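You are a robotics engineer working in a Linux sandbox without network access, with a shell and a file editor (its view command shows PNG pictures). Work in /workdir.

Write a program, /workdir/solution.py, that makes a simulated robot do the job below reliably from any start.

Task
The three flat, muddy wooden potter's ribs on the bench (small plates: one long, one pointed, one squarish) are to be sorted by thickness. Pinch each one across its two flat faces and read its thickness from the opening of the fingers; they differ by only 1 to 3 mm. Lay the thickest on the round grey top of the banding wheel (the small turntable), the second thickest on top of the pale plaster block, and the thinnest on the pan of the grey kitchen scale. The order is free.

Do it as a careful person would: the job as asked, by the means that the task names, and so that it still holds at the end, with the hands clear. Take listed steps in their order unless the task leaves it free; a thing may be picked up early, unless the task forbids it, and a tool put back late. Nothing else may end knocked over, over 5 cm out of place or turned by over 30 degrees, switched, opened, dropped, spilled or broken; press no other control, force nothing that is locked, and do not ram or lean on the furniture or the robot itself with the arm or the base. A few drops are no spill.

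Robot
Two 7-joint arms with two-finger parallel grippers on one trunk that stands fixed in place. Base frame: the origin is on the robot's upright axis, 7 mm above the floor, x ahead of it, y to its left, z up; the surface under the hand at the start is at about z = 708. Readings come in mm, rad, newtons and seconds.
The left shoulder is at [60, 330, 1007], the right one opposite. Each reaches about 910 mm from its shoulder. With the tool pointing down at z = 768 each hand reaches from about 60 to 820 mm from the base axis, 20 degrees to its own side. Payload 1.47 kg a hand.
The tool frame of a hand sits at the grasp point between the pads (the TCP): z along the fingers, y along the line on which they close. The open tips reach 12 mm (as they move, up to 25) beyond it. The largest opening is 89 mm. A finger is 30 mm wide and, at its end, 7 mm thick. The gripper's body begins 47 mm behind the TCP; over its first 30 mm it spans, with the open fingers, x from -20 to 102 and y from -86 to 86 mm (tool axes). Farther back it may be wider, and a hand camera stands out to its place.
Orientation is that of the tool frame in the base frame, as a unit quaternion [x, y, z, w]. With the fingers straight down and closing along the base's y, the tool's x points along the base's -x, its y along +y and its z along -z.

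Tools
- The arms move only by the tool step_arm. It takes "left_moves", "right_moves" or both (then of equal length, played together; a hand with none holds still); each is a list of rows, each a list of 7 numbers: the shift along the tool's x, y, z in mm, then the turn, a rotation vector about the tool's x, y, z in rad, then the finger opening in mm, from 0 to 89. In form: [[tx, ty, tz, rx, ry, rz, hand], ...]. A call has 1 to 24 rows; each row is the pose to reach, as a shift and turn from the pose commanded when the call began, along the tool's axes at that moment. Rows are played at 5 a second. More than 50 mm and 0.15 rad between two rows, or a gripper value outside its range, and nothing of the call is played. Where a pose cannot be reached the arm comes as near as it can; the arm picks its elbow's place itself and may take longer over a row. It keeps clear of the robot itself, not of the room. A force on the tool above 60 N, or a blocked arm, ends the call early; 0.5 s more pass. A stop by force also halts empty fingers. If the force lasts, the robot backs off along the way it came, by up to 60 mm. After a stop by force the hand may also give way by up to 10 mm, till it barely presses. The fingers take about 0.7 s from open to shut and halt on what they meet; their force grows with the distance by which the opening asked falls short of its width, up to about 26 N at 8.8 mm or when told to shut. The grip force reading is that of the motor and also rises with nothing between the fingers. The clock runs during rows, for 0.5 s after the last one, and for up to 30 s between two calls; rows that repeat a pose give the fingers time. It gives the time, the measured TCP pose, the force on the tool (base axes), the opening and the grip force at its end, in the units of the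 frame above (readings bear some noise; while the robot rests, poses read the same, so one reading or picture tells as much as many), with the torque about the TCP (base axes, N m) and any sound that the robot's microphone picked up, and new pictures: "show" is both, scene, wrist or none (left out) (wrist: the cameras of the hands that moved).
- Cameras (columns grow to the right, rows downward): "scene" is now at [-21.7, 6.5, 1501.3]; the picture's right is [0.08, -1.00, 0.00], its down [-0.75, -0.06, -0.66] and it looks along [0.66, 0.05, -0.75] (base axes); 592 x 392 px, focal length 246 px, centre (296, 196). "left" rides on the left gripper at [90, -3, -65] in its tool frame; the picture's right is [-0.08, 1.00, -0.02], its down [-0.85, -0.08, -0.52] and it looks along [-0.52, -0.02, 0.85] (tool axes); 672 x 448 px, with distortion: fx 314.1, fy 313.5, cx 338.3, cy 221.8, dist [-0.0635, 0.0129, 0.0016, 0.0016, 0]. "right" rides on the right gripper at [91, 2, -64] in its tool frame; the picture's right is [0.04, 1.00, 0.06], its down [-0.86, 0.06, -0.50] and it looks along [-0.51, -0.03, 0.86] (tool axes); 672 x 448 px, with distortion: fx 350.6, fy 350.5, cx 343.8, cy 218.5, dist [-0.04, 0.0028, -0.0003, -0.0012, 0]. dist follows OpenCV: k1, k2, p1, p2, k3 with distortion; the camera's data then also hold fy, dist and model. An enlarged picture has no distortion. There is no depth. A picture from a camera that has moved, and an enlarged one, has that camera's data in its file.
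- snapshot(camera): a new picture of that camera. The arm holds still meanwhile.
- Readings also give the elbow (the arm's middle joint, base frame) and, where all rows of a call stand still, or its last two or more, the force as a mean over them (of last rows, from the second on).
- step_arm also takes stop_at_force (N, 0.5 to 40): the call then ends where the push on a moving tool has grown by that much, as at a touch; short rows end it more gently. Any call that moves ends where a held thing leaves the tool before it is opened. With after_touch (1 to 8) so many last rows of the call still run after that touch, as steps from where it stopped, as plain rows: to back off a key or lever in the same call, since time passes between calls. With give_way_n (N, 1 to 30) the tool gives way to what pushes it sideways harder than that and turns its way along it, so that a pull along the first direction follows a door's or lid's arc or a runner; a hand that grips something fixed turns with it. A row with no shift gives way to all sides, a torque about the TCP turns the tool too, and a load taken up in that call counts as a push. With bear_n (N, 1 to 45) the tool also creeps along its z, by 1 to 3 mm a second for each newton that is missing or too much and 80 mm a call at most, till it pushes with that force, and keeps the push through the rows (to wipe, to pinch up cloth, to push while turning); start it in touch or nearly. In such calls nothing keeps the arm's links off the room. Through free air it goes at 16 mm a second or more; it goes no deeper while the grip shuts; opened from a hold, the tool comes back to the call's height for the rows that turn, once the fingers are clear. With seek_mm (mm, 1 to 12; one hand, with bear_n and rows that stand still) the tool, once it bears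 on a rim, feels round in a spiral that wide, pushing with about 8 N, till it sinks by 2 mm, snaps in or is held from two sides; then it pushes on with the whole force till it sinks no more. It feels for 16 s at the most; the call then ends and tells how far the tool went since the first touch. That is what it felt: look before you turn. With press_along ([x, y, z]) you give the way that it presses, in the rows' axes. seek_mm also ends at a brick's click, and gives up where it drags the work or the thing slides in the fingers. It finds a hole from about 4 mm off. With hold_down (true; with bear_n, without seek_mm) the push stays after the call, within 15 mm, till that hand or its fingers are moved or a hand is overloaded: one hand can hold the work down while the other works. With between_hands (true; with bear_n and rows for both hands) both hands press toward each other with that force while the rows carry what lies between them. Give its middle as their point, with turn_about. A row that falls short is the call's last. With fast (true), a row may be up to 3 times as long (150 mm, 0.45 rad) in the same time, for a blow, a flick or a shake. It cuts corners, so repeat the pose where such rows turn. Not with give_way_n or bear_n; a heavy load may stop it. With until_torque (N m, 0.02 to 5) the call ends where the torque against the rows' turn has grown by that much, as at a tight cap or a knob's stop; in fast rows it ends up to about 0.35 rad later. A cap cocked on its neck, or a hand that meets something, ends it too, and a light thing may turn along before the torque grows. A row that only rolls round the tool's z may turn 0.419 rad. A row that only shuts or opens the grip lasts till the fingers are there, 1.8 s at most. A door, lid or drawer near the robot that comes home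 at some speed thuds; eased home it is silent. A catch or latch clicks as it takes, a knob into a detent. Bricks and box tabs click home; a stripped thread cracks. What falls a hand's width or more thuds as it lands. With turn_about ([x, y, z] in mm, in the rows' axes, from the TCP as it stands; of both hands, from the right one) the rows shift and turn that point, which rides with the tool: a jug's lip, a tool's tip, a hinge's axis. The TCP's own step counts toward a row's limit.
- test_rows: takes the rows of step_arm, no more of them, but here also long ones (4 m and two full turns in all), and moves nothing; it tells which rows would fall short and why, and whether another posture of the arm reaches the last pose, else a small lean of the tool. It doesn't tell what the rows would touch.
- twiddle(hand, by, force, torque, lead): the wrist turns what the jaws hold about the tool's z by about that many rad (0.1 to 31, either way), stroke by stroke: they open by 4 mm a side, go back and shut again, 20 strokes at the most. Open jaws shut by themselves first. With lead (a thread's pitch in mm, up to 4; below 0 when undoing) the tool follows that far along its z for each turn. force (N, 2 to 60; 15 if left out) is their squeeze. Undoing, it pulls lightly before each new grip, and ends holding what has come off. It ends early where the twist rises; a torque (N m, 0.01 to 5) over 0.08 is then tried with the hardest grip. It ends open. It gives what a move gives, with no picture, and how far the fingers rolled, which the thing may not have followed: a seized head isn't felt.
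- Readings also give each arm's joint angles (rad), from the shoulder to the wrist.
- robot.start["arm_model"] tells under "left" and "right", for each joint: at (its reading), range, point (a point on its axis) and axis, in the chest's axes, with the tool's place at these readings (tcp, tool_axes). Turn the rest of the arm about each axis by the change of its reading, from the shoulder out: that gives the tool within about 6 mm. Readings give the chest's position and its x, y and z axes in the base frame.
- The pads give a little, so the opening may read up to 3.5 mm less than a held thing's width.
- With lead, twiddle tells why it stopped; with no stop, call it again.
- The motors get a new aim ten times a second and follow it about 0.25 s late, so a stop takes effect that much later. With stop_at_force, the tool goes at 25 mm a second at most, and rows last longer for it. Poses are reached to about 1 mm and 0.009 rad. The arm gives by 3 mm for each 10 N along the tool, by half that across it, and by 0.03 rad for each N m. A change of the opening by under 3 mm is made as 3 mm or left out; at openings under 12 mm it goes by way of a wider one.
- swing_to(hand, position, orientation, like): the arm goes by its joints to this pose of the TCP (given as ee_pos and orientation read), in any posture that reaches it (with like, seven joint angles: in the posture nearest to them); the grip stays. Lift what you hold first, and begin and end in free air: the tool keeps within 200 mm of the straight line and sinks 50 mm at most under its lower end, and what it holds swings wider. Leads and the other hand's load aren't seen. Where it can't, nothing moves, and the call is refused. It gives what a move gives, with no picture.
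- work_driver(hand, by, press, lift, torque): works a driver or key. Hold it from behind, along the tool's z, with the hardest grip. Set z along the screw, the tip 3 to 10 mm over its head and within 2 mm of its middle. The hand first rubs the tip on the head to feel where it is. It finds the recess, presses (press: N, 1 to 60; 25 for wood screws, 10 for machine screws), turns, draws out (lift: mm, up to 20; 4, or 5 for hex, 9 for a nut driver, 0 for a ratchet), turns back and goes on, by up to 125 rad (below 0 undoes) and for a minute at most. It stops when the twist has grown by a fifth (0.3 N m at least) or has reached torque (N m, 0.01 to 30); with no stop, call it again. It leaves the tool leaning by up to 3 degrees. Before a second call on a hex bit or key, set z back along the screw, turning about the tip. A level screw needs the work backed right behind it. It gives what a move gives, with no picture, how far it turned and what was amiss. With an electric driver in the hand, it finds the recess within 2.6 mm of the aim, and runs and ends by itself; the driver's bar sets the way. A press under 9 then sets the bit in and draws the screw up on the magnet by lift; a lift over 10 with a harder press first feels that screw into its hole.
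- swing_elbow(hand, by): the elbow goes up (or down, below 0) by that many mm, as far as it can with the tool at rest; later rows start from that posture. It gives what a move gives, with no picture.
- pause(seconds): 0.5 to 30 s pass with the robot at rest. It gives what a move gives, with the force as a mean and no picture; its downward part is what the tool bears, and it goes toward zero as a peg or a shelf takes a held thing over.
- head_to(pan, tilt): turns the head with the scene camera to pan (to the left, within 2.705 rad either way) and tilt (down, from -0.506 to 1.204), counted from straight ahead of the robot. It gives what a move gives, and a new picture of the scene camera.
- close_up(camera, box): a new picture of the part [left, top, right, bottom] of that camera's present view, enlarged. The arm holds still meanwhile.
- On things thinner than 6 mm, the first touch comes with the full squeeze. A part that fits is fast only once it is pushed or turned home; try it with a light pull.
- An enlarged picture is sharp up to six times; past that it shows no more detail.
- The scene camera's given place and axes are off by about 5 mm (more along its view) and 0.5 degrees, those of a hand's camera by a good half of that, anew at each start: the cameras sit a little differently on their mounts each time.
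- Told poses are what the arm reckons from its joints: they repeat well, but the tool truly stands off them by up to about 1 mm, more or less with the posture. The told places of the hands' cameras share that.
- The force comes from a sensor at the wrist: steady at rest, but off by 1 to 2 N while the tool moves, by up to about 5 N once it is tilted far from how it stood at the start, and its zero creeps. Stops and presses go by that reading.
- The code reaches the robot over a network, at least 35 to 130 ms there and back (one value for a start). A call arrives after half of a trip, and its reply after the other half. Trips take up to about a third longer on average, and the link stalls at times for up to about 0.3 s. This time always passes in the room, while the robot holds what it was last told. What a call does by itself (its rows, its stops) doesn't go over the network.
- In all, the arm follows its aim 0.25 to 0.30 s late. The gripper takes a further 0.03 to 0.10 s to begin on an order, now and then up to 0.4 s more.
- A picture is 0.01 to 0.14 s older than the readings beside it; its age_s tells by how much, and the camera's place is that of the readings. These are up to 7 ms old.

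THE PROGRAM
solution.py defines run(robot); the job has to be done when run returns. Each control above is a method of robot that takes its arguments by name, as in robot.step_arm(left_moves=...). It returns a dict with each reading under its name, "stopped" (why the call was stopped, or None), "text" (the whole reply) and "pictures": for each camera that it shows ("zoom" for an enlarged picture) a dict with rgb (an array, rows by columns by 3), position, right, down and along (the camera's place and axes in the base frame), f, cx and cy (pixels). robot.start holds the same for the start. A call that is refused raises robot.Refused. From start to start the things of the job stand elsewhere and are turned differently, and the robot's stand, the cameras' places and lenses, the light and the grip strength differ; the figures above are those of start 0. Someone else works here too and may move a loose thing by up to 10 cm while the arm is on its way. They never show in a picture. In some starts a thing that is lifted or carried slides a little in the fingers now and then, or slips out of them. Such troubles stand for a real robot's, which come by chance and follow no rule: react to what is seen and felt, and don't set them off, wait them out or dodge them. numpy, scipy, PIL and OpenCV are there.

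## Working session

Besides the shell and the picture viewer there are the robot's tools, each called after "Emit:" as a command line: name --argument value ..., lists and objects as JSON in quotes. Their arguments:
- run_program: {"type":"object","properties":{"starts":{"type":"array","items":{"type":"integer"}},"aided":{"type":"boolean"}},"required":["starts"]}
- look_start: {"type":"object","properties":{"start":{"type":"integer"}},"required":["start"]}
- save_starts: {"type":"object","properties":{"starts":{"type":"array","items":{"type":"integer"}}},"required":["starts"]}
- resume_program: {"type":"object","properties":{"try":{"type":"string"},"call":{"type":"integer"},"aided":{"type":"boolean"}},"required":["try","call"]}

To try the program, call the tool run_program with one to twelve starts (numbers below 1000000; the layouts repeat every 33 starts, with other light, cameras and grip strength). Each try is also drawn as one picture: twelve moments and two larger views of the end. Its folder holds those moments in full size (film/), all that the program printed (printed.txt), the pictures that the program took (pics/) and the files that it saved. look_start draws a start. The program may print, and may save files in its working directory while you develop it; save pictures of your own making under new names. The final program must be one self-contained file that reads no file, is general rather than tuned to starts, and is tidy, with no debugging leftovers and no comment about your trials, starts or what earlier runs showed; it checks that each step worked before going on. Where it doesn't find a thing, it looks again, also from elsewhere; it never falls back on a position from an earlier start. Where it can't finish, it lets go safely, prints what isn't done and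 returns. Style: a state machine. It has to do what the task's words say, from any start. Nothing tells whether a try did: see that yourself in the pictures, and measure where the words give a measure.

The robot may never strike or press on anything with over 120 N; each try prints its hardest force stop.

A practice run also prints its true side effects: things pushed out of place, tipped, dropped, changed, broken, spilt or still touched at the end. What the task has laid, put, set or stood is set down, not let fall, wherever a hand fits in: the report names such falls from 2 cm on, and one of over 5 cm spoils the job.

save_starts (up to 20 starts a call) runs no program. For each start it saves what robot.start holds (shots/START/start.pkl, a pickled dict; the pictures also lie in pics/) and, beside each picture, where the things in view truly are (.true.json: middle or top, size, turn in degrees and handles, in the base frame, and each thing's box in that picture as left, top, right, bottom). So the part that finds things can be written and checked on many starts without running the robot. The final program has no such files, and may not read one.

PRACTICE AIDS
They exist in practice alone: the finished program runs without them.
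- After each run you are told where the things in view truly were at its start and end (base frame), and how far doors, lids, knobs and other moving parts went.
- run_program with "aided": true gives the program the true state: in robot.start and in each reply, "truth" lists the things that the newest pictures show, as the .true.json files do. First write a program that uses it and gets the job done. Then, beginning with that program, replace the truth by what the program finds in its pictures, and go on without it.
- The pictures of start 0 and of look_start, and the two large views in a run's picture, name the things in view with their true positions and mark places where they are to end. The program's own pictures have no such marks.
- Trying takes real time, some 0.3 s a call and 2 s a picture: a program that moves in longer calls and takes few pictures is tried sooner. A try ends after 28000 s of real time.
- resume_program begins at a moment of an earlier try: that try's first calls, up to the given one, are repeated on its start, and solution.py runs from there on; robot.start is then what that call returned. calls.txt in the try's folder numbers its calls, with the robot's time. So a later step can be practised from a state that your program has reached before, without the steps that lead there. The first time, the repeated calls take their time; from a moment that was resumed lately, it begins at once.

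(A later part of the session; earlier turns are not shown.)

```bash
cd /workdir; cat build.sh; wc -l dev/*.py; cat dev/ctl.py
```

```text
cd /workdir; P="dev/vis.py dev/mov.py dev/ctl.py"; if [ "$1" = final ]; then cat $P > solution.py; else cat $P dev/dbg.py $1 > solution.py; fi; python3 -m py_compile solution.py
    60 dev/base.py
   634 dev/ctl.py
   720 dev/ctl_v1.py
    46 dev/dbg.py
   286 dev/mov.py
    35 dev/rv.py
     7 dev/show.py
    30 dev/stress.py
    14 dev/t1.py
    10 dev/t2.py
    26 dev/t3.py
    21 dev/t4.py
     7 dev/t5.py
     7 dev/t6.py
     9 dev/t7.py
    11 dev/tab.py
   315 dev/vis.py
  2238 total


# --------------------------------------------------------------------------- the bench

BENCH_ABOUT = 712.0  # its height, until it has been touched
WORK_LOW, WORK_HIGH = 200 - 620j, 1120 + 620j
WORK_MIDDLE, WORK_RADIUS = 250 + 0j, 700.0
LIKELY, SURE = 0.5, 0.68  # scores of a fit
FAMILIAR = 0.17           # added to the score of a stand that is where a hand has seen it


def lattice(low, high, step):
    return (np.arange(low.real, high.real, step)
            + 1j * np.arange(low.imag, high.imag, step)[:, None]).ravel()


class Bench:
    """What is known of the bench and of the things on it."""

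    def __init__(self):
        self.z, self.touched = BENCH_ABOUT, False
        self.places = {}      # shape: where it lies
        self.confirmed = {}   # stand: where a hand's camera saw it last
        self.mistaken = []    # fits that a closer look did not bear out
        self.overview = None  # the head's newest view

    def complete(self):
        return len(self.places) == len(RIBS + STANDS)

    def stands(self):
        return [self.places[shape] for shape in STANDS if shape in self.places]

    def adopt(self, fits, kind):
        """Gives each missing thing of a kind its best fit that no other one has taken."""
        adopted = []
        for fit in sorted(fits, key=lambda fit: -fit.score):
            taken = [other for shape, other in self.places.items() if shape in kind]
            if fit.score < SURE:
                taken += [other for other in self.mistaken if other.shape is fit.shape]
            if (fit.score > LIKELY and fit.shape not in self.places
                    and all(other.depth_of(fit.at) < 0 for other in taken)):
                self.places[fit.shape] = fit
                adopted.append(fit)
        return adopted

    def is_borne(self, fit, view):
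        """Whether a rib's fit has the level of what lies in the line of sight through it."""
        ray = (fit.at - view.foot) * view.spread(fit.level + RIB_HEIGHT)
        return fit.level == max([0.0] + [
            stand.shape.height for stand in self.stands()
            if stand.depth_of(view.foot + ray / view.spread(stand.shape.height + RIB_HEIGHT)) > 0])

    def locate(self, view):
        """Adds to the places what a view shows of the missing things, and of ribs upon them."""
        missing = [shape for shape in STANDS if shape not in self.places]
        fits = [fit for shape in missing for fit in view.find(shape, WORK_MIDDLE, WORK_RADIUS)]
        fits += [replace(fit, score=fit.score + FAMILIAR)
                 for shape, known in self.confirmed.items() if shape in missing
                 for fit in view.find(shape, known.at, 35, like=known)
                 if fit.turned_like(known, 0.15)]
        for stand in self.adopt(fits, STANDS):
            self.places = {shape: fit for shape, fit in self.places.items()
                           if shape in STANDS or stand.depth_of(fit.at) < -30}
        grounds = [(WORK_MIDDLE, WORK_RADIUS, 0.0)] + [
            (stand.at, stand.shape.radius, stand.shape.height) for stand in self.stands()]
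        self.adopt([fit for shape in RIBS if shape not in self.places for ground in grounds
                    for fit in view.find(shape, *ground) if self.is_borne(fit, view)], RIBS)

    def lies_on(self, rib, shape):
        fit, stand = self.places.get(rib), self.places.get(shape)
        return (fit is not None and stand is not None and fit.level == shape.height
                and abs(fit.at - stand.at) < LEEWAY[shape] + 15)

    def clearance(self, points, rib=None):
        """How far points are from the bench's edge and from any thing but this rib."""
        view = self.overview
        busy = view.busy().astype(np.uint8)
        outlines = {shape: contour(view.cells(fit.outline())) for shape, fit in self.places.items()}
        if rib in outlines:
            cv2.polylines(busy, [outlines[rib]], True, 0, 40)
            cv2.fillPoly(busy, [outlines.pop(rib)], 0)
        for outline in outlines.values():
            cv2.fillPoly(busy, [outline], 1)
        return sample(ndimage.distance_transform_edt(busy == 0) * view.step, view.cells(points))

    def button_distance(self, points):
        scale = self.places.get(SCALE)
        return abs(points - (scale.placed(TARE_BUTTON) if scale else np.inf))

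    def free_spots(self, rib=None):
        """Spots that both hands reach, the roomiest and most central first."""
        spots = lattice(340 - 120j, 490 + 220j, 15)
        merit = np.minimum(self.clearance(spots, rib), 90) - 0.1 * abs(spots - (420 + 30j))
        return spots[np.argsort(-merit)]

    def has_room(self, pose, opening, level):
        """Whether a hand that reaches down to a level keeps off the stands and the tare button."""
        x, y, heights = hand_points(*pose, opening).T
        points, heights = x + 1j * y, heights - self.z
        return not (any(self.button_distance(points[heights < SCALE.height + 8]) < 25)
                    or any(stand.depth_of(point) > -3
                           for stand in self.stands() if stand.shape.height > level
                           for point in points[heights < stand.shape.height + 2]))

    def route(self, rib, start, goal, shoulder):
        """A way for a rib in two legs, over free bench as far as may be, and a height for it."""
        bends = lattice(320 - 440j, 760 + 460j, 30)
        reach = abs(bends - shoulder)
        bends = np.r_[(start + goal) / 2, bends[(reach > 280) & (reach < 660)]]
        ways = np.vstack([np.linspace(start, bends, 30), np.linspace(bends, goal, 30)])
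        risk = (1 + 3 * np.clip(1 - self.clearance(ways, rib) / 70, 0, 1)
                + 10 * (self.button_distance(ways) < 60))
        best = np.argmin((abs(np.diff(ways, axis=0)) * risk[1:]).sum(0))
        passed = [stand.shape.height for stand in self.stands()
                  if max(map(stand.depth_of, ways[:, best])) > -80]
        return [bends[best], goal], self.z + max([BLOCK.height] + passed) + 20


# --------------------------------------------------------------------------- the job

LOOK_HEIGHT, HOVER_HEIGHT = 120.0, 25.0
LOOK_LEAN = 0.4  # turns a hand's camera nearly straight down
OFFER_HEIGHT, OFFER_YAW, OFFER_TILT = 65.0, np.pi / 2, -0.7
PINCH_OPENING = 26.0
WIDE_PLAY, NARROW_PLAY = 20.0, 10.0  # by how much the fingers open beyond a rib's width
CLEAR_DIFFERENCE = 0.45              # ribs that read closer together are measured again
MOST_READINGS, MOST_MISSES, MOST_SETBACKS = 3, 9, 40


class State(Enum):
    TOUCH_BENCH = auto()
    SURVEY = auto()
    SEARCH = auto()
    PLAN = auto()
    INSPECT = auto()
    DRAG = auto()
    PICK = auto()
    MEASURE = auto()
    PUT_DOWN = auto()
    DELIVER = auto()
    RECOVER = auto()
    FINISH = auto()


@dataclass
class Order:
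    """How a rib is to be approached, and the state that follows."""
    arm: Arm
    lean: float
    yaw: float
    then: State


class Job:
    """The state machine: each state is the method of its name and returns the next state."""

    def __init__(self, robot):
        self.link, self.bench = Link(robot), Bench()
        self.holder, self.gauge = self.arms = Arm(self.link, "left"), Arm(self.link, "right")
        self.readings = {rib: [] for rib in RIBS}  # the fingers' openings across its faces
        self.misses = dict.fromkeys(RIBS, 0)       # attempts since it was last lifted
        self.setbacks = []      # the states that have failed
        self.inspected = set()  # the stands seen from close by since the last survey
        self.surveyed = False   # nothing was handled since the last survey
        self.rib = None         # the rib in work
        self.order = None       # how to approach it
        self.grip = None        # the hold on it
        self.home = None        # the place and heading with which it can be put back
        self.meeting = False    # the gauging hand is at it

    def run(self):
        state = State.TOUCH_BENCH
        while state is not None:
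            try:
                state = getattr(self, state.name.lower())()
            except Setback as setback:
                print(f"{state.name}: {setback}")
                self.setbacks.append(state)
                state = State.RECOVER if len(self.setbacks) < MOST_SETBACKS + 3 else State.FINISH

    # ---- the ranking

    def thickness(self, rib):
        return np.median(self.readings[rib])

    def needs_reading(self, rib):
        if not self.readings[rib]:
            return True
        return len(self.readings[rib]) < MOST_READINGS and any(
            abs(self.thickness(rib) - self.thickness(other)) < CLEAR_DIFFERENCE
            for other in RIBS if other is not rib and self.readings[other])

    def stand_for(self, rib):
        return STANDS[sorted(RIBS, key=self.thickness, reverse=True).index(rib)]

    def is_laid(self, rib):
        return all(self.readings.values()) and self.bench.lies_on(rib, self.stand_for(rib))

    # ---- looking

    def park(self, *arms):
        for arm in arms:
            position = arm.pivots[0] + [220, np.sign(arm.shoulder.imag) * 240, 15]
            if np.linalg.norm(arm.pose()[0] - position) > 10:
                arm.swing(position, downward(arm.bearing(flat(position))))

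    def send(self, arm, position, axes):
        """Swings an open hand over the bench, with the other one out of its way."""
        self.park(self.gauge if arm is self.holder else self.holder)
        if arm.asked < WIDE_OPEN:
            arm.grip(WIDE_OPEN)
        arm.swing(position, axes)

    def look_over_bench(self):
        self.park(*self.arms)
        self.link.turn_head(0.0, 0.95)
        bench = self.bench
        pictures = [self.link.picture_of("scene", np.array(
            [[x, side * y, bench.z] for x in span for y in (-30, WORK_HIGH.imag)]))
            for span in ((WORK_LOW.real + 60, 620), (580, WORK_HIGH.real)) for side in (1, -1)]
        bench.overview = View(pictures, WORK_LOW, WORK_HIGH, 1.0, bench.z * UP)
        bench.places, self.inspected = {}, set()
        bench.locate(bench.overview)

    def look_down_on(self, point, radius, level):
        """The view of a circle from the nearer hand, as nearly from above as it reaches."""
        arm = min(self.arms, key=lambda arm: abs(point - arm.shoulder))
        yaw = arm.bearing(point)
        options = [(back, LOOK_LEAN) for back in range(40, 240, 20)] + [(-20, 0.0), (-70, 0.0)]
        poses = [(lifted(point - back * cis(yaw), self.bench.z + level + 170), downward(yaw, lean))
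                 for back, lean in options]
        self.send(arm, *next(filter(arm.reaches, poses), poses[-1]))
        return self.link.view(arm.side, point, radius, self.bench.z * UP)

    def look_for_rib(self, arm, radius):
        """Finds the rib in work anew with a hand's camera, near where it was."""
        fit = self.bench.places[self.rib]
        view = self.link.view(arm.side, fit.at, self.rib.radius + radius,
                              (self.bench.z + fit.level) * UP)
        fits = view.find(self.rib, fit.at, radius, like=fit)
        if not fits or fits[0].score < (LIKELY if fit.score > SURE else SURE):
            self.bench.mistaken.append(fit)
            raise Setback(f"the {self.rib.name} is not where it was")
        self.bench.places[self.rib] = replace(fits[0], level=fit.level,
                                              score=max(fit.score, fits[0].score))
        return self.bench.places[self.rib]

    def check_grip(self):
        """Makes sure that the rib is still held, and sees how it sits in the fingers."""
        grip = self.grip
        if not grip.holds():
            raise Setback(f"the {self.rib.name} has left the fingers")
        grip.width = grip.arm.opening()
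        view = self.link.view(grip.arm.side, 0j, 70, *grip.frame())
        view.tint_weight = 0.0
        fits = view.find(self.rib, 0j, 30, like=grip.rib)
        if not fits or fits[0].score < 0.4:
            raise Setback(f"the {self.rib.name} sits askew in the fingers")
        grip.rib = fits[0]

    def check_stand(self, stand):
        """Makes sure, from what shows beside the held rib, that a stand has stayed in its place."""
        view = self.link.view(self.grip.arm.side, stand.at, stand.shape.radius + 30,
                              (self.bench.z + stand.shape.height) * UP)
        view.tint_weight = 0.0
        for body in self.grip.bodies():
            view.hide(body)
        fits = view.find(stand.shape, stand.at, 12, -stand.shape.height, like=stand)
        if not any(fit.turned_like(stand, 0.2) and fit.score > 0.4 * max(view.share_seen(fit), 0.2)
                   for fit in fits):
            raise Setback(f"the {stand.shape.name} is not where it was")

    # ---- planning

    def pick_yaws(self, arm, lean):
        """The headings with which an arm can pick up the rib in work, the best first."""
        fit = self.bench.places[self.rib]
        point, along, width = grip_line(fit)
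        grip, z = Grip(arm, lean, width, fit), self.bench.z + fit.level
        yaws = np.array([
            yaw for yaw in (along, along + np.pi)
            if self.bench.has_room(grip.tool_pose(point, z, yaw), width + NARROW_PLAY, fit.level)
            and arm.reaches(*(grip.tool_pose(point, z + up, yaw) for up in (0, LOOK_HEIGHT)))])
        if len(yaws) < 2:
            return yaws
        twist = abs(wrap(yaws - arm.bearing(point)))
        camera_room = np.minimum(self.bench.clearance(point + 90 * cis(yaws), self.rib), 40)
        return yaws[np.argsort(twist - camera_room / 10)]

    def laying_pose(self, grip, stand, spare=0.0):
        """The place for the rib, as near a stand's middle as the arm reaches, and the heading."""
        outward = yaw = grip.arm.bearing(stand.at)
        if stand.shape is BLOCK:  # its top is small: the rib goes lengthwise
            sides = np.roll(stand.outline(), -1) - stand.outline()
            yaw += wrap(np.angle((sides ** 2).sum()) - 2 * outward) / 2
        z = self.bench.z + stand.shape.height
        for short in np.arange(0, LEEWAY[stand.shape] + 1, 5):
            place = stand.at - short * cis(outward)
            point = grip.over(place + spare * cis(outward), yaw)
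            if grip.arm.reaches(*(grip.tool_pose(point, z + up, yaw) for up in (0, HOVER_HEIGHT))):
                return place, yaw
        return None

    def couriers(self):
        """The arms and leans with which the rib in work can be laid on its stand, the best first.
< truncated lines 326-353 >
... way of setting shut fingertips on the rib in work."""
        fit = self.bench.places[self.rib]
        z = self.bench.z + fit.level + RIB_HEIGHT
        arms = sorted(self.arms, key=lambda arm: abs(fit.at - arm.shoulder))
        for lean, twist, arm in product((0.0, 0.3, 0.5, 0.7), (0, -0.7, 0.7, -1.4, 1.4), arms):
            yaw, tips = arm.bearing(fit.at) + twist, Grip(arm, lean, 0, fit)
            poses = [tips.tool_pose(fit.at, z + up, yaw) for up in (0, LOOK_HEIGHT)]
            if self.bench.has_room(poses[0], 0, fit.level) and arm.reaches(*poses):
                return Order(arm, lean, yaw, State.SURVEY)
        return None

    def pinch_pose(self, origin, axes, back):
        """The gauging hand's pose across the free end of the held rib, drawn back by so much."""
        rim = rim_samples(self.grip.rib.outline(), 1.0)[0]
        edge = -FINGER_WIDTH / 2 - 5
        end = rim[rim.real < edge - 4]
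        if len(end) == 0 or end.real.min() > edge - 11:
            raise Setback(f"too little of the {self.rib.name} stands out of the fingers")
        middle = (end.imag.min() + end.imag.max()) / 2
        x, y, z = axes.T
        return (origin + axes @ [edge - tip_length(15) - back, middle, RIB_HEIGHT / 2],
                np.column_stack([-y, -z, x]))

    # ---- handling

    def hover(self, grip, yaw, play):
        """Brings the fingers close over the rib in work; gives where it lies, seen from there."""
        arm, fit = grip.arm, self.bench.places[self.rib]
        z = self.bench.z + fit.level
        self.send(arm, *grip.tool_pose(grip_line(fit)[0], z + LOOK_HEIGHT, yaw))
        fit = self.look_for_rib(arm, 60)
        for _ in range(3):
            point, yaw, grip.width = grip_line(fit, yaw)
            if not self.bench.has_room(grip.tool_pose(point, z, yaw), grip.width + play, fit.level):
                play = NARROW_PLAY
            arm.asked = min(grip.width + play, WIDE_OPEN)
            arm.move(*grip.tool_pose(point, z + 70, yaw))
            arm.move(*grip.tool_pose(point, z + HOVER_HEIGHT, yaw), stop_at_force=5)
            before, fit = fit, self.look_for_rib(arm, 30)
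            if abs(fit.at - before.at) < 8 and fit.turned_like(before, 0.1):
                return fit
        raise Setback(f"the {self.rib.name} does not lie still")

    def carry_to(self, point, yaw):
        """Raises and turns the held rib where it is, then carries it over the bench."""
        grip = self.grip
        start, bearing = flat(grip.frame()[0]), grip.arm.bearing
        route, z = self.bench.route(self.rib, start, point, grip.arm.shoulder)
        grip.arm.shift(max(0.0, z - grip.frame()[0][2]) * UP)
        grip.carry([start], z, yaw - bearing(point) + bearing(start))
        grip.carry(route, z, yaw)

    def set_down(self, place, yaw, level):
        """Lowers the held rib till it touches, lets go and rises."""
        grip, arm, z = self.grip, self.grip.arm, self.bench.z + level
        point = grip.over(place, yaw)
        arm.move(*grip.tool_pose(point, z + 15, yaw), stop_at_force=5)
        goal = grip.tool_pose(point, z - 8, yaw)
        touched = arm.feel(*goal)
        if touched and grip.frame()[0][2] > z + 5:  # a rib that hangs askew turns flat
            touched = arm.feel(*goal, force=8)
        if not touched or grip.frame()[0][2] > z + 9 or not grip.holds():
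            raise Setback(f"the {self.rib.name} did not touch down as it should")
        arm.grip(grip.width + 14)
        self.grip = None
        self.bench.places[self.rib] = replace(grip.rib, at=place, yaw=grip.rib.yaw + yaw,
                                              level=level, score=1.0)
        arm.shift(HOVER_HEIGHT * UP, stride=8)
        arm.asked = WIDE_OPEN
        self.withdraw(arm, z + LOOK_HEIGHT + 25)

    def withdraw(self, arm, z):
        """Raises a hand to a height, drawing an outstretched arm in a little."""
        position = arm.pose()[0]
        if position[2] < z - 10:
            inward = np.clip(abs(flat(position) - arm.shoulder) - 600, 0, 40)
            arm.shift(lifted(-inward * cis(arm.bearing(flat(position))), z - position[2]))

    def clear_gauge(self):
        self.gauge.grip(PINCH_OPENING)
        self.meeting = False
        self.gauge.shift(-150 * self.gauge.pose()[1][:, 2])
        self.park(self.gauge)

    def unload(self, arm):
        """Lowers whatever shut fingers hold till it touches something, and lets it go."""
        if arm.squeezes():
            position, axes = arm.pose()
            arm.feel(lifted(flat(position), self.bench.z), axes)
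            arm.grip(arm.opening() + 14)

    # ---- states

    def touch_bench(self):
        """Looks over the bench and finds its height by touching a free spot."""
        self.look_over_bench()
        arm, spot = self.holder, self.bench.free_spots()[0]
        axes = downward(arm.bearing(spot))
        arm.grip(30)
        arm.swing(lifted(spot, BENCH_ABOUT + 150), axes)
        arm.move(lifted(spot, BENCH_ABOUT + 55), axes, stop_at_force=5)
        if not arm.feel(lifted(spot, BENCH_ABOUT - 4), axes):
            raise Setback("the fingers did not meet the bench")
        self.bench.z, self.bench.touched = arm.pose()[0][2] - tip_length(arm.opening()), True
        arm.shift(LOOK_HEIGHT * UP)
        return State.PLAN if self.bench.complete() else State.SURVEY

    def survey(self):
        """Finds all things anew with the head's camera."""
        self.look_over_bench()
        self.surveyed = True
        return State.PLAN if self.bench.complete() else State.SEARCH

    def search(self):
        """Looks with the hands' cameras for what the head has not found."""
        self.bench.mistaken = []
        for side, point in product((1, -1), (440 + 120j, 440 + 380j, 720 + 360j, 720 + 120j)):
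            if not self.bench.complete():
                point = complex(point.real, side * point.imag)
                self.bench.locate(self.look_down_on(point, 280, WHEEL.height + 30))
        return State.PLAN

    def plan(self):
        """Chooses the next rib to measure or to deliver, and how to get at it."""
        unread = [rib for rib in RIBS if self.needs_reading(rib)]
        due = unread or [rib for rib in RIBS if not self.is_laid(rib)]
        for rib in sorted(due, key=self.misses.get):
            self.rib, stand = rib, None if unread else self.stand_for(rib)
            if (rib not in self.bench.places or self.misses[rib] >= MOST_MISSES
                    or not (unread or stand in self.bench.places)):
                continue
            if unread:
                self.order = self.pick_order([(self.holder, 0.0)], State.MEASURE)
            elif stand not in self.inspected:
                return State.INSPECT
            elif couriers := self.couriers():
                self.order = self.pick_order(couriers, State.DELIVER)
            else:
                continue
            state = State.PICK
            if self.order is None or self.misses[rib] % 4 == 3:
                self.order, state = self.drag_order(), State.DRAG
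            self.misses[rib] += 1
            if self.order is not None:
                self.surveyed = False
                return state
        if not self.surveyed:
            return State.SURVEY
        if due and self.setbacks[-2:] != [State.PLAN] * 2:
            raise Setback("what is left to do is out of sight or out of reach")
        return State.FINISH

    def inspect(self):
        """Looks from close by at the stand of the rib in work, and at what lies on it."""
        shape = self.stand_for(self.rib)
        before = self.bench.places.pop(shape)
        self.misses[self.rib] += 1
        self.bench.locate(self.look_down_on(before.at, 1.3 * shape.radius + 70, shape.height))
        if shape not in self.bench.places or self.bench.places[shape].score < LIKELY + 0.05:
            self.bench.mistaken.append(before)
            raise Setback(f"the {shape.name} is not where it was")
        self.bench.confirmed[shape] = self.bench.places[shape]
        self.inspected.add(shape)
        self.misses[self.rib] -= 1
        return State.PLAN

    def drag(self):
        """Draws a rib that the fingers can't get round into the open, under their shut tips."""
        arm, yaw, fit = self.order.arm, self.order.yaw, self.bench.places[self.rib]
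        tips, z = Grip(arm, self.order.lean, 0, fit), self.bench.z + fit.level
        ways = circle(45)
        room = sum(self.bench.clearance(fit.at + share * ways, self.rib) for share in (0.5, 1, 1.5))
        self.send(arm, *tips.tool_pose(fit.at, z + LOOK_HEIGHT, yaw))
        point = self.look_for_rib(arm, 60).at
        arm.grip(0)
        arm.move(*tips.tool_pose(point, z + HOVER_HEIGHT, yaw), stop_at_force=5)
        if not arm.feel(*tips.tool_pose(point, z - 8, yaw)):
            raise Setback(f"the fingers did not meet the {self.rib.name}")
        position, axes = arm.pose()
        arm.play(arm.line(position + lifted(ways[np.argmax(room)], 0), axes, 2.5),
                 bear_n=6, press_along=(-UP @ axes).tolist())
        arm.shift(-HOVER_HEIGHT * axes[:, 2], stride=8)
        self.withdraw(arm, z + LOOK_HEIGHT + 25)
        return self.order.then

    def pick(self):
        """Feels down beside the rib, takes it by its edges and lifts it."""
        arm, lean, yaw = self.order.arm, self.order.lean, self.order.yaw
        fit, first_try = self.bench.places[self.rib], self.misses[self.rib] % 4 == 1
        grip, z = Grip(arm, lean, grip_line(fit)[2], fit), self.bench.z + fit.level
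        fit = self.hover(grip, yaw, WIDE_PLAY if first_try else NARROW_PLAY)
        point, yaw, _ = grip_line(fit, yaw)
        grip.rib = replace(fit, at=(fit.at - point) * cis(-yaw), yaw=fit.yaw - yaw, level=0.0)

        growth = (tip_length(grip.width - 3) - tip_length(arm.asked)) * np.cos(lean)
        slack = (3.5 if first_try else 10.0) + 0.06 * fit.level  # it may lie on something flat
        arm.move(*grip.tool_pose(point, z + 20, yaw), stop_at_force=5)
        touched = arm.feel(*grip.tool_pose(point, z - growth - 8, yaw))
        if not touched or grip.frame()[0][2] + growth > z + slack:
            raise Setback(f"the fingers did not get down beside the {self.rib.name}")
        arm.shift(growth * UP)
        opening = arm.grip(0)
        if not -12 < opening - grip.width < 5:
            arm.grip(max(opening, grip.width) + NARROW_PLAY)
            raise Setback(f"the fingers did not close on the {self.rib.name}")
        self.grip, grip.width = grip, opening
        stays = fit.level == 0 and first_try and self.order.then is not State.PUT_DOWN
        self.home = (fit.at, yaw) if stays else None
        arm.shift(HOVER_HEIGHT * UP, stride=10)
        self.check_grip()
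        if self.order.then is not State.PUT_DOWN:
            self.misses[self.rib] = 0
        return self.order.then

    def measure(self):
        """Hands the rib to the other hand across its faces, reads the opening and takes it back."""
        grip, gauge, z = self.grip, self.gauge, self.bench.z + OFFER_HEIGHT
        axes = heading(OFFER_YAW, OFFER_TILT)
        spot = next((spot for spot in self.bench.free_spots(self.rib)
                     if grip.arm.reaches(grip.tool_pose(spot, z, OFFER_YAW, OFFER_TILT))
                     and gauge.reaches(self.pinch_pose(lifted(spot, z), axes, 0),
                                       self.pinch_pose(lifted(spot, z), axes, 150))), None)
        if spot is None:
            raise Setback("there is no place for the hands to meet")
        self.carry_to(spot, OFFER_YAW)
        grip.carry([spot], z, OFFER_YAW, OFFER_TILT)
        gauge.swing(*self.pinch_pose(*grip.frame(), 150))
        gauge.asked, self.meeting = PINCH_OPENING, True
        gauge.move(*self.pinch_pose(*grip.frame(), 65))
        self.check_grip()
        gauge.move(*self.pinch_pose(*grip.frame(), 50))
        gauge.move(*self.pinch_pose(*grip.frame(), 0), stride=4, stop_at_force=5)
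        if not 1.5 < gauge.grip(0) < 14:
            raise Setback(f"the fingers did not pinch the {self.rib.name}")

        grip.arm.grip(grip.width + 12)  # let go, the rib settles flat between the gauging pads
        openings = [self.link.call("pause", seconds=0.5)[gauge.side + "_opening"] for _ in range(3)]
        grip.arm.shift(1.5 * grip.arm.pose()[1][:, 2])
        if abs(grip.arm.grip(0) - grip.width) > 8:
            raise Setback(f"the {self.rib.name} was not taken back")
        self.clear_gauge()
        if np.ptp(openings) > 0.8:
            raise Setback(f"the openings {openings} are unsteady")
        self.readings[self.rib].append(np.mean(openings))
        print(f"Across the {self.rib.name} the fingers read {np.mean(openings):.1f} mm.")
        return State.PUT_DOWN

    def put_down(self):
        """Sets the held rib down where it lay, or else on a free spot."""
        spot = self.bench.free_spots(self.rib)[0]
        place, yaw = self.home or (spot, self.grip.arm.bearing(spot))
        self.carry_to(self.grip.over(place, yaw), yaw)
        self.set_down(place, yaw, 0.0)
        return State.PLAN

    def deliver(self):
        """Carries the rib to its stand, checks both, and lays it down."""
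        stand = self.bench.places[self.stand_for(self.rib)]
        pose = self.laying_pose(self.grip, stand)
        if pose is None:
            raise Setback(f"the {stand.shape.name} is out of reach")
        place, yaw = pose
        self.carry_to(self.grip.over(place, yaw), yaw)
        self.check_grip()
        self.check_stand(stand)
        self.set_down(place, yaw, stand.shape.height)
        return State.INSPECT

    def recover(self):
        """Sets down what the hands hold, and lifts them clear."""
        self.link.call("pause", seconds=0.5)  # for new readings
        held = self.grip is not None and self.grip.holds()
        if self.meeting:
            if not held:
                self.holder.shift(-100 * self.holder.pose()[1][:, 2])
                self.unload(self.gauge)
            self.clear_gauge()
        if held and self.setbacks[-1] not in (State.PUT_DOWN, State.RECOVER):
            self.put_down()
        self.grip = None
        for arm in self.arms:
            self.unload(arm)
            if arm.pose()[0][2] < self.bench.z + WHEEL.height + 70:
                arm.shift(40 * UP)
            self.withdraw(arm, self.bench.z + WHEEL.height + 90)
        if len(self.setbacks) >= MOST_SETBACKS:
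            self.look_over_bench()
            return State.FINISH
        return State.SURVEY if self.bench.touched else State.TOUCH_BENCH

    def finish(self):
        """Tells what is done and what is not."""
        for rib in RIBS:
            if self.is_laid(rib):
                print(f"The {rib.name} lies on the {self.stand_for(rib).name}.")
            else:
                print(f"Not done: the {rib.name} is not "
                      + ("on its place." if self.readings[rib] else "measured."))


def run(robot):
    Job(robot).run()
```

```bash
cd /workdir; cat dev/mov.py
```

```text
# --------------------------------------------------------------------------- moving

FINGER_WIDTH = 30.0
WIDE_OPEN = 89.0
UP = np.array([0.0, 0.0, 1.0])


class Setback(Exception):
    """A step did not work out."""


def tip_length(opening):
    """How far the fingertips reach beyond the TCP."""
    return np.interp(opening, [0, 15, 30, 40, 50, 60, 70, 80, 89],
                     [24.3, 25.1, 24.8, 24.0, 22.7, 21.0, 18.6, 15.6, 11.9])


def hand_points(position, axes, opening):
    """Points on the outside of a hand's fingers, its body and its camera."""
    tip = tip_length(opening)
    fingers = [(x, side * (opening / 2 + out), z) for x in (-16, 0, 16) for side in (-1, 1)
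               for out, z in ((8, tip), (16, tip - 15), (32, tip - 45), (41, -47))]
    body = [(x, y, -47) for x in (-20, 20, 60, 102) for y in (-25, 25)]
    return position + np.array(fingers + body) @ axes.T


def heading(yaw, tilt=0.0):
    """Axes with x toward yaw and raised by tilt."""
    return Rotation.from_euler("ZY", [yaw, -tilt]).as_matrix()


def downward(yaw, lean=0.0):
    """Tool axes with the fingers down and the camera toward yaw; lean raises the camera."""
    return heading(yaw, lean) * [1, -1, -1]


class Link:
    """The robot, with its newest readings and its cameras."""

    def __init__(self, robot):
        self.robot, self.readings = robot, robot.start
        self.cameras = dict(robot.start["pictures"])
        self.mounts = {side: self.pose(side) for side in ("left", "right")}

    def call(self, control, **arguments):
        try:
            reply = getattr(self.robot, control)(**arguments)
        except self.robot.Refused as refusal:
            raise Setback(f"{control} was refused: {refusal}") from None
        if "left_ee_pos" in reply:
            self.readings = reply
        return reply

    def pose(self, side):
        return (np.array(self.readings[side + "_ee_pos"], float),
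                Rotation.from_quat(self.readings[side + "_orientation"]).as_matrix())

    def turn_head(self, pan, tilt):
        self.cameras["scene"] = self.call("head_to", pan=pan, tilt=tilt)["pictures"]["scene"]

    def camera(self, name):
        """A camera's data as it stands now."""
        camera = self.cameras[name]
        if name not in self.mounts:
            return camera
        (then, axes_then), (now, axes_now) = self.mounts[name], self.pose(name)
        turn = axes_now @ axes_then.T
        return {**camera, "position": now + turn @ (camera["position"] - then),
                **{key: turn @ camera[key] for key in ("right", "down", "along")}}

    def picture_of(self, name, points):
        """An enlarged picture that holds these points, as far as the camera sees them."""
        camera = self.camera(name)
        size = np.array(camera["rgb"].shape[1::-1])
        pixels = np.clip(project(camera, points), 0, size)
        half = size / 2 * np.clip((np.ptp(pixels, axis=0) / size).max(), 0.17, 1.0)
        middle = np.clip((pixels.min(0) + pixels.max(0)) / 2, half, size - half)
        box = [int(value) for value in (*(middle - half), *(middle + half))]
        return self.call("close_up", camera=name, box=box)["pictures"]["zoom"]

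    def view(self, name, middle, radius, origin, axes=np.eye(3)):
        """A new view of a circle in a plane."""
        picture = self.picture_of(name, origin + lifted(circle(radius, middle), 0) @ axes.T)
        corner = (radius + 10) * (1 + 1j)
        return View([picture], middle - corner, middle + corner, 0.5 if radius < 140 else 1.0,
                    origin, axes)


class Arm:
    """One arm: what it can reach, and its moves."""

    def __init__(self, link, side):
        self.link, self.side = link, side
        start = link.robot.start
        model = {key: np.array(value) for key, value in start["arm_model"][side].items()}
        chest, chest_axes = np.array(start["chest position"]), np.array(start["chest axes"])
        self.rest, self.limits = model["at"], model["range"].T
        self.pivots, self.hinges = chest + model["point"] @ chest_axes, model["axis"] @ chest_axes
        self.tool = chest + model["tcp"] @ chest_axes, (model["tool_axes"] @ chest_axes).T
        self.shoulder = flat(self.pivots[0])
        self.asked = WIDE_OPEN

    def pose(self):
        return self.link.pose(self.side)

    def opening(self):
        return self.link.readings[self.side + "_opening"]

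    def squeezes(self):
        """Whether the fingers are shut on something."""
        force = self.link.readings[self.side + "_grip_force"]
        return self.asked == 0 and self.opening() > 1.5 and force > 5

    def bearing(self, point):
        return np.angle(point - self.shoulder)

    def forward(self, joints):
        """The tool's pose at these joint angles, and its Jacobian (lengths in units of 300 mm)."""
        turn, shift, pivots, hinges = np.eye(3), np.zeros(3), [], []
        steps = Rotation.from_rotvec(self.hinges * (joints - self.rest)[:, None]).as_matrix()
        for pivot, hinge, step in zip(self.pivots, self.hinges, steps):
            pivots.append(turn @ pivot + shift)
            hinges.append(turn @ hinge)
            turn, shift = turn @ step, shift + turn @ (pivot - step @ pivot)
        position = turn @ self.tool[0] + shift
        jacobian = np.hstack([np.cross(hinges, position - pivots) / 300, hinges]).T
        return position, turn @ self.tool[1], jacobian

    def posture(self, position, axes):
        """Joint angles that reach a pose with the elbow up and room to spare, or None."""
        swivel = self.bearing(flat(position - 250 * axes[:, 2])) * self.hinges[0, 2]
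        joints, free = np.array([swivel, 0, 0, 1.6, 0, 1.4, 0]), [0, 1, 3, 4, 5, 6]
        _, now, jacobian = self.forward(joints)
        joints[6] = np.arctan2(np.cross(now[:, 0], axes[:, 0]) @ jacobian[3:, 6],
                               now[:, 0] @ axes[:, 0])
        for _ in range(40):
            place, now, jacobian = self.forward(joints)
            error = np.r_[(position - place) / 300, Rotation.from_matrix(axes @ now.T).as_rotvec()]
            if np.linalg.norm(error) < 2e-3:
                joints[[4, 6]] = wrap(joints[[4, 6]])
                inside = (joints > self.limits[0] + 0.1) & (joints < self.limits[1] - 0.1)
                return joints if inside.all() and joints[3] > 0.7 else None
            part = jacobian[:, free]
            change = part.T @ np.linalg.solve(part @ part.T + 1e-3 * np.eye(6), error)
            joints[free] += change * min(1, 0.4 / abs(change).max())
        return None

    def reaches(self, *poses):
        return all(self.posture(*pose) is not None for pose in poses)

    def check_arrival(self, reply, position, axes):
        place, now = self.pose()
        if reply["stopped"]:
            raise Setback(reply["stopped"])
        if (np.linalg.norm(place - position) > 8
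                or Rotation.from_matrix(now.T @ axes).magnitude() > 0.06):
            raise Setback(f"the {self.side} hand fell short of its aim")

    def swing(self, position, axes):
        """Takes the empty hand through free air to a pose, with the elbow up."""
        joints = self.posture(position, axes)
        if joints is None:
            raise Setback(f"a pose is out of the {self.side} hand's reach")
        reply = self.link.call("swing_to", hand=self.side, position=position.tolist(),
                               orientation=Rotation.from_matrix(axes).as_quat().tolist(),
                               like=joints.tolist())
        self.check_arrival(reply, position, axes)

    def play(self, poses, **options):
        place, now = self.pose()
        rows = [[*(now.T @ (position - place)), *Rotation.from_matrix(now.T @ axes).as_rotvec(),
                 self.asked] for position, axes in poses]
        return self.link.call("step_arm", **{self.side + "_moves": np.array(rows).tolist()},
                              **options)

    def follow(self, poses, **options):
        for first in range(0, len(poses), 24):
            part = poses[first:first + 24]
            self.check_arrival(self.play(part, **options), *part[-1])

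    def line(self, position, axes, stride):
        place, now = self.pose()
        turn = Rotation.from_matrix(now.T @ axes).as_rotvec()
        count = 1 + int(max(np.linalg.norm(position - place) / stride, np.linalg.norm(turn) / 0.1))
        return [(place + share * (position - place),
                 now @ Rotation.from_rotvec(share * turn).as_matrix())
                for share in np.arange(1, count + 1) / count]

    def move(self, position, axes, stride=20, **options):
        self.follow(self.line(position, axes, stride), **options)

    def shift(self, offset, stride=20):
        position, axes = self.pose()
        self.move(position + offset, axes, stride)

    def feel(self, position, axes, force=3):
        """Moves slowly toward a pose; tells whether it touched something on the way."""
        poses = self.line(position, axes, 2.5)
        return any(self.play(poses[first:first + 24], stop_at_force=force)["stopped"]
                   for first in range(0, len(poses), 24))

    def grip(self, opening):
        self.asked = float(np.clip(opening, 0, WIDE_OPEN))
        self.play([self.pose()] * 3)
        return self.opening()


@dataclass
class Grip:
    """A hold on a rib's edges.

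    The grip's frame lies in the rib's underside, between the fingertips, with x toward the camera.
    """
    arm: Arm
    lean: float
    width: float
    rib: Fit  # in the grip's frame

    def holds(self):
        return self.arm.squeezes() and self.arm.opening() > 0.6 * self.width

    def tcp(self):
        """The TCP in the grip's frame: the fingertips' lowest corners lie in its plane."""
        contact = min(FINGER_WIDTH, RIB_HEIGHT / np.tan(max(self.lean, 0.01)))
        corner = np.array([-FINGER_WIDTH / 2, 0, tip_length(self.width)])
        return np.array([-contact / 2, 0, 0]) - downward(0, self.lean) @ corner

    def tool_pose(self, point, z, yaw, tilt=0.0):
        return lifted(point, z) + heading(yaw, tilt) @ self.tcp(), downward(yaw, tilt + self.lean)

    def frame(self):
        position, axes = self.arm.pose()
        axes = axes @ downward(0, self.lean).T
        return position - axes @ self.tcp(), axes

    def over(self, place, yaw):
        """Where the grip has to be for the rib's middle to be over a place."""
        return place - self.rib.at * cis(yaw)

    def bodies(self):
        """The corners of the rib and of the pair of fingers, generously."""
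        origin, axes = self.frame()
        outline = replace(self.rib, size=self.rib.size + 0.08).outline()
        rib = np.vstack([lifted(outline, -2), lifted(outline, RIB_HEIGHT + 2)])
        fingers = np.array([(x, side * (self.width / 2 + out), z) for x in (-18, 18)
                            for side in (-1, 1) for out, z in ((12, 0), (20, 15), (35, 60))])
        return origin + rib @ axes.T, origin + fingers @ axes.T

    def carry(self, route, z, yaw, tilt=0.0):
        """Moves along a route, taking up the given height and attitude on its first leg.

        The heading is counted from the arm's own, so the wrist turns the way round that it can.
        """
        origin, axes = self.frame()
        bearing = self.arm.bearing
        ways = [np.r_[origin, wrap(np.angle(flat(axes[:, 0])) - bearing(flat(origin))),
                      np.arcsin(axes[2, 0])]]
        for point in route:
            end = np.r_[lifted(point, z), wrap(yaw - bearing(route[-1])), tilt]
            count = 1 + int(np.linalg.norm((end - ways[-1]) / [22, 22, 22, 0.1, 0.1]))
            ways.extend(np.linspace(ways[-1], end, count + 1)[1:])
        self.arm.follow([self.tool_pose(flat(way), way[2], way[3] + bearing(flat(way)), way[4])
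                         for way in ways[1:]])


def grip_line(rib, toward=0.0):
    """Where to hold a rib between its two most parallel edges: the point, the direction of those
    edges (the one nearer to toward), and the width."""
    corners = rib.outline() - rib.at
    sides = list(zip(corners, np.roll(corners, -1)))
    options = []
    for (a, b), (c, d) in combinations(sides, 2):
        wedge = np.angle((c - d) / (b - a))
        yaw = np.angle(b - a) + wedge / 2
        xa, xb, xc, xd = (np.array([a, b, c, d]) * cis(-yaw)).real
        first, last = max(xa, xd), min(xb, xc)
        if last - first > 20:
            options.append((abs(wedge) + abs(np.clip(0, first + 10, last - 10)) / 50, yaw,
                            np.clip(0, first + 10, last - 10)))
    _, yaw, x = min(options)
    rim = rim_samples(corners * cis(-yaw), 1.0)[0]
    across = rim.imag[abs(rim.real - x) < FINGER_WIDTH / 2]
    point = rib.at + complex(x, (across.min() + across.max()) / 2) * cis(yaw)
    return point, toward + wrap(2 * (yaw - toward)) / 2, np.ptp(across)
```

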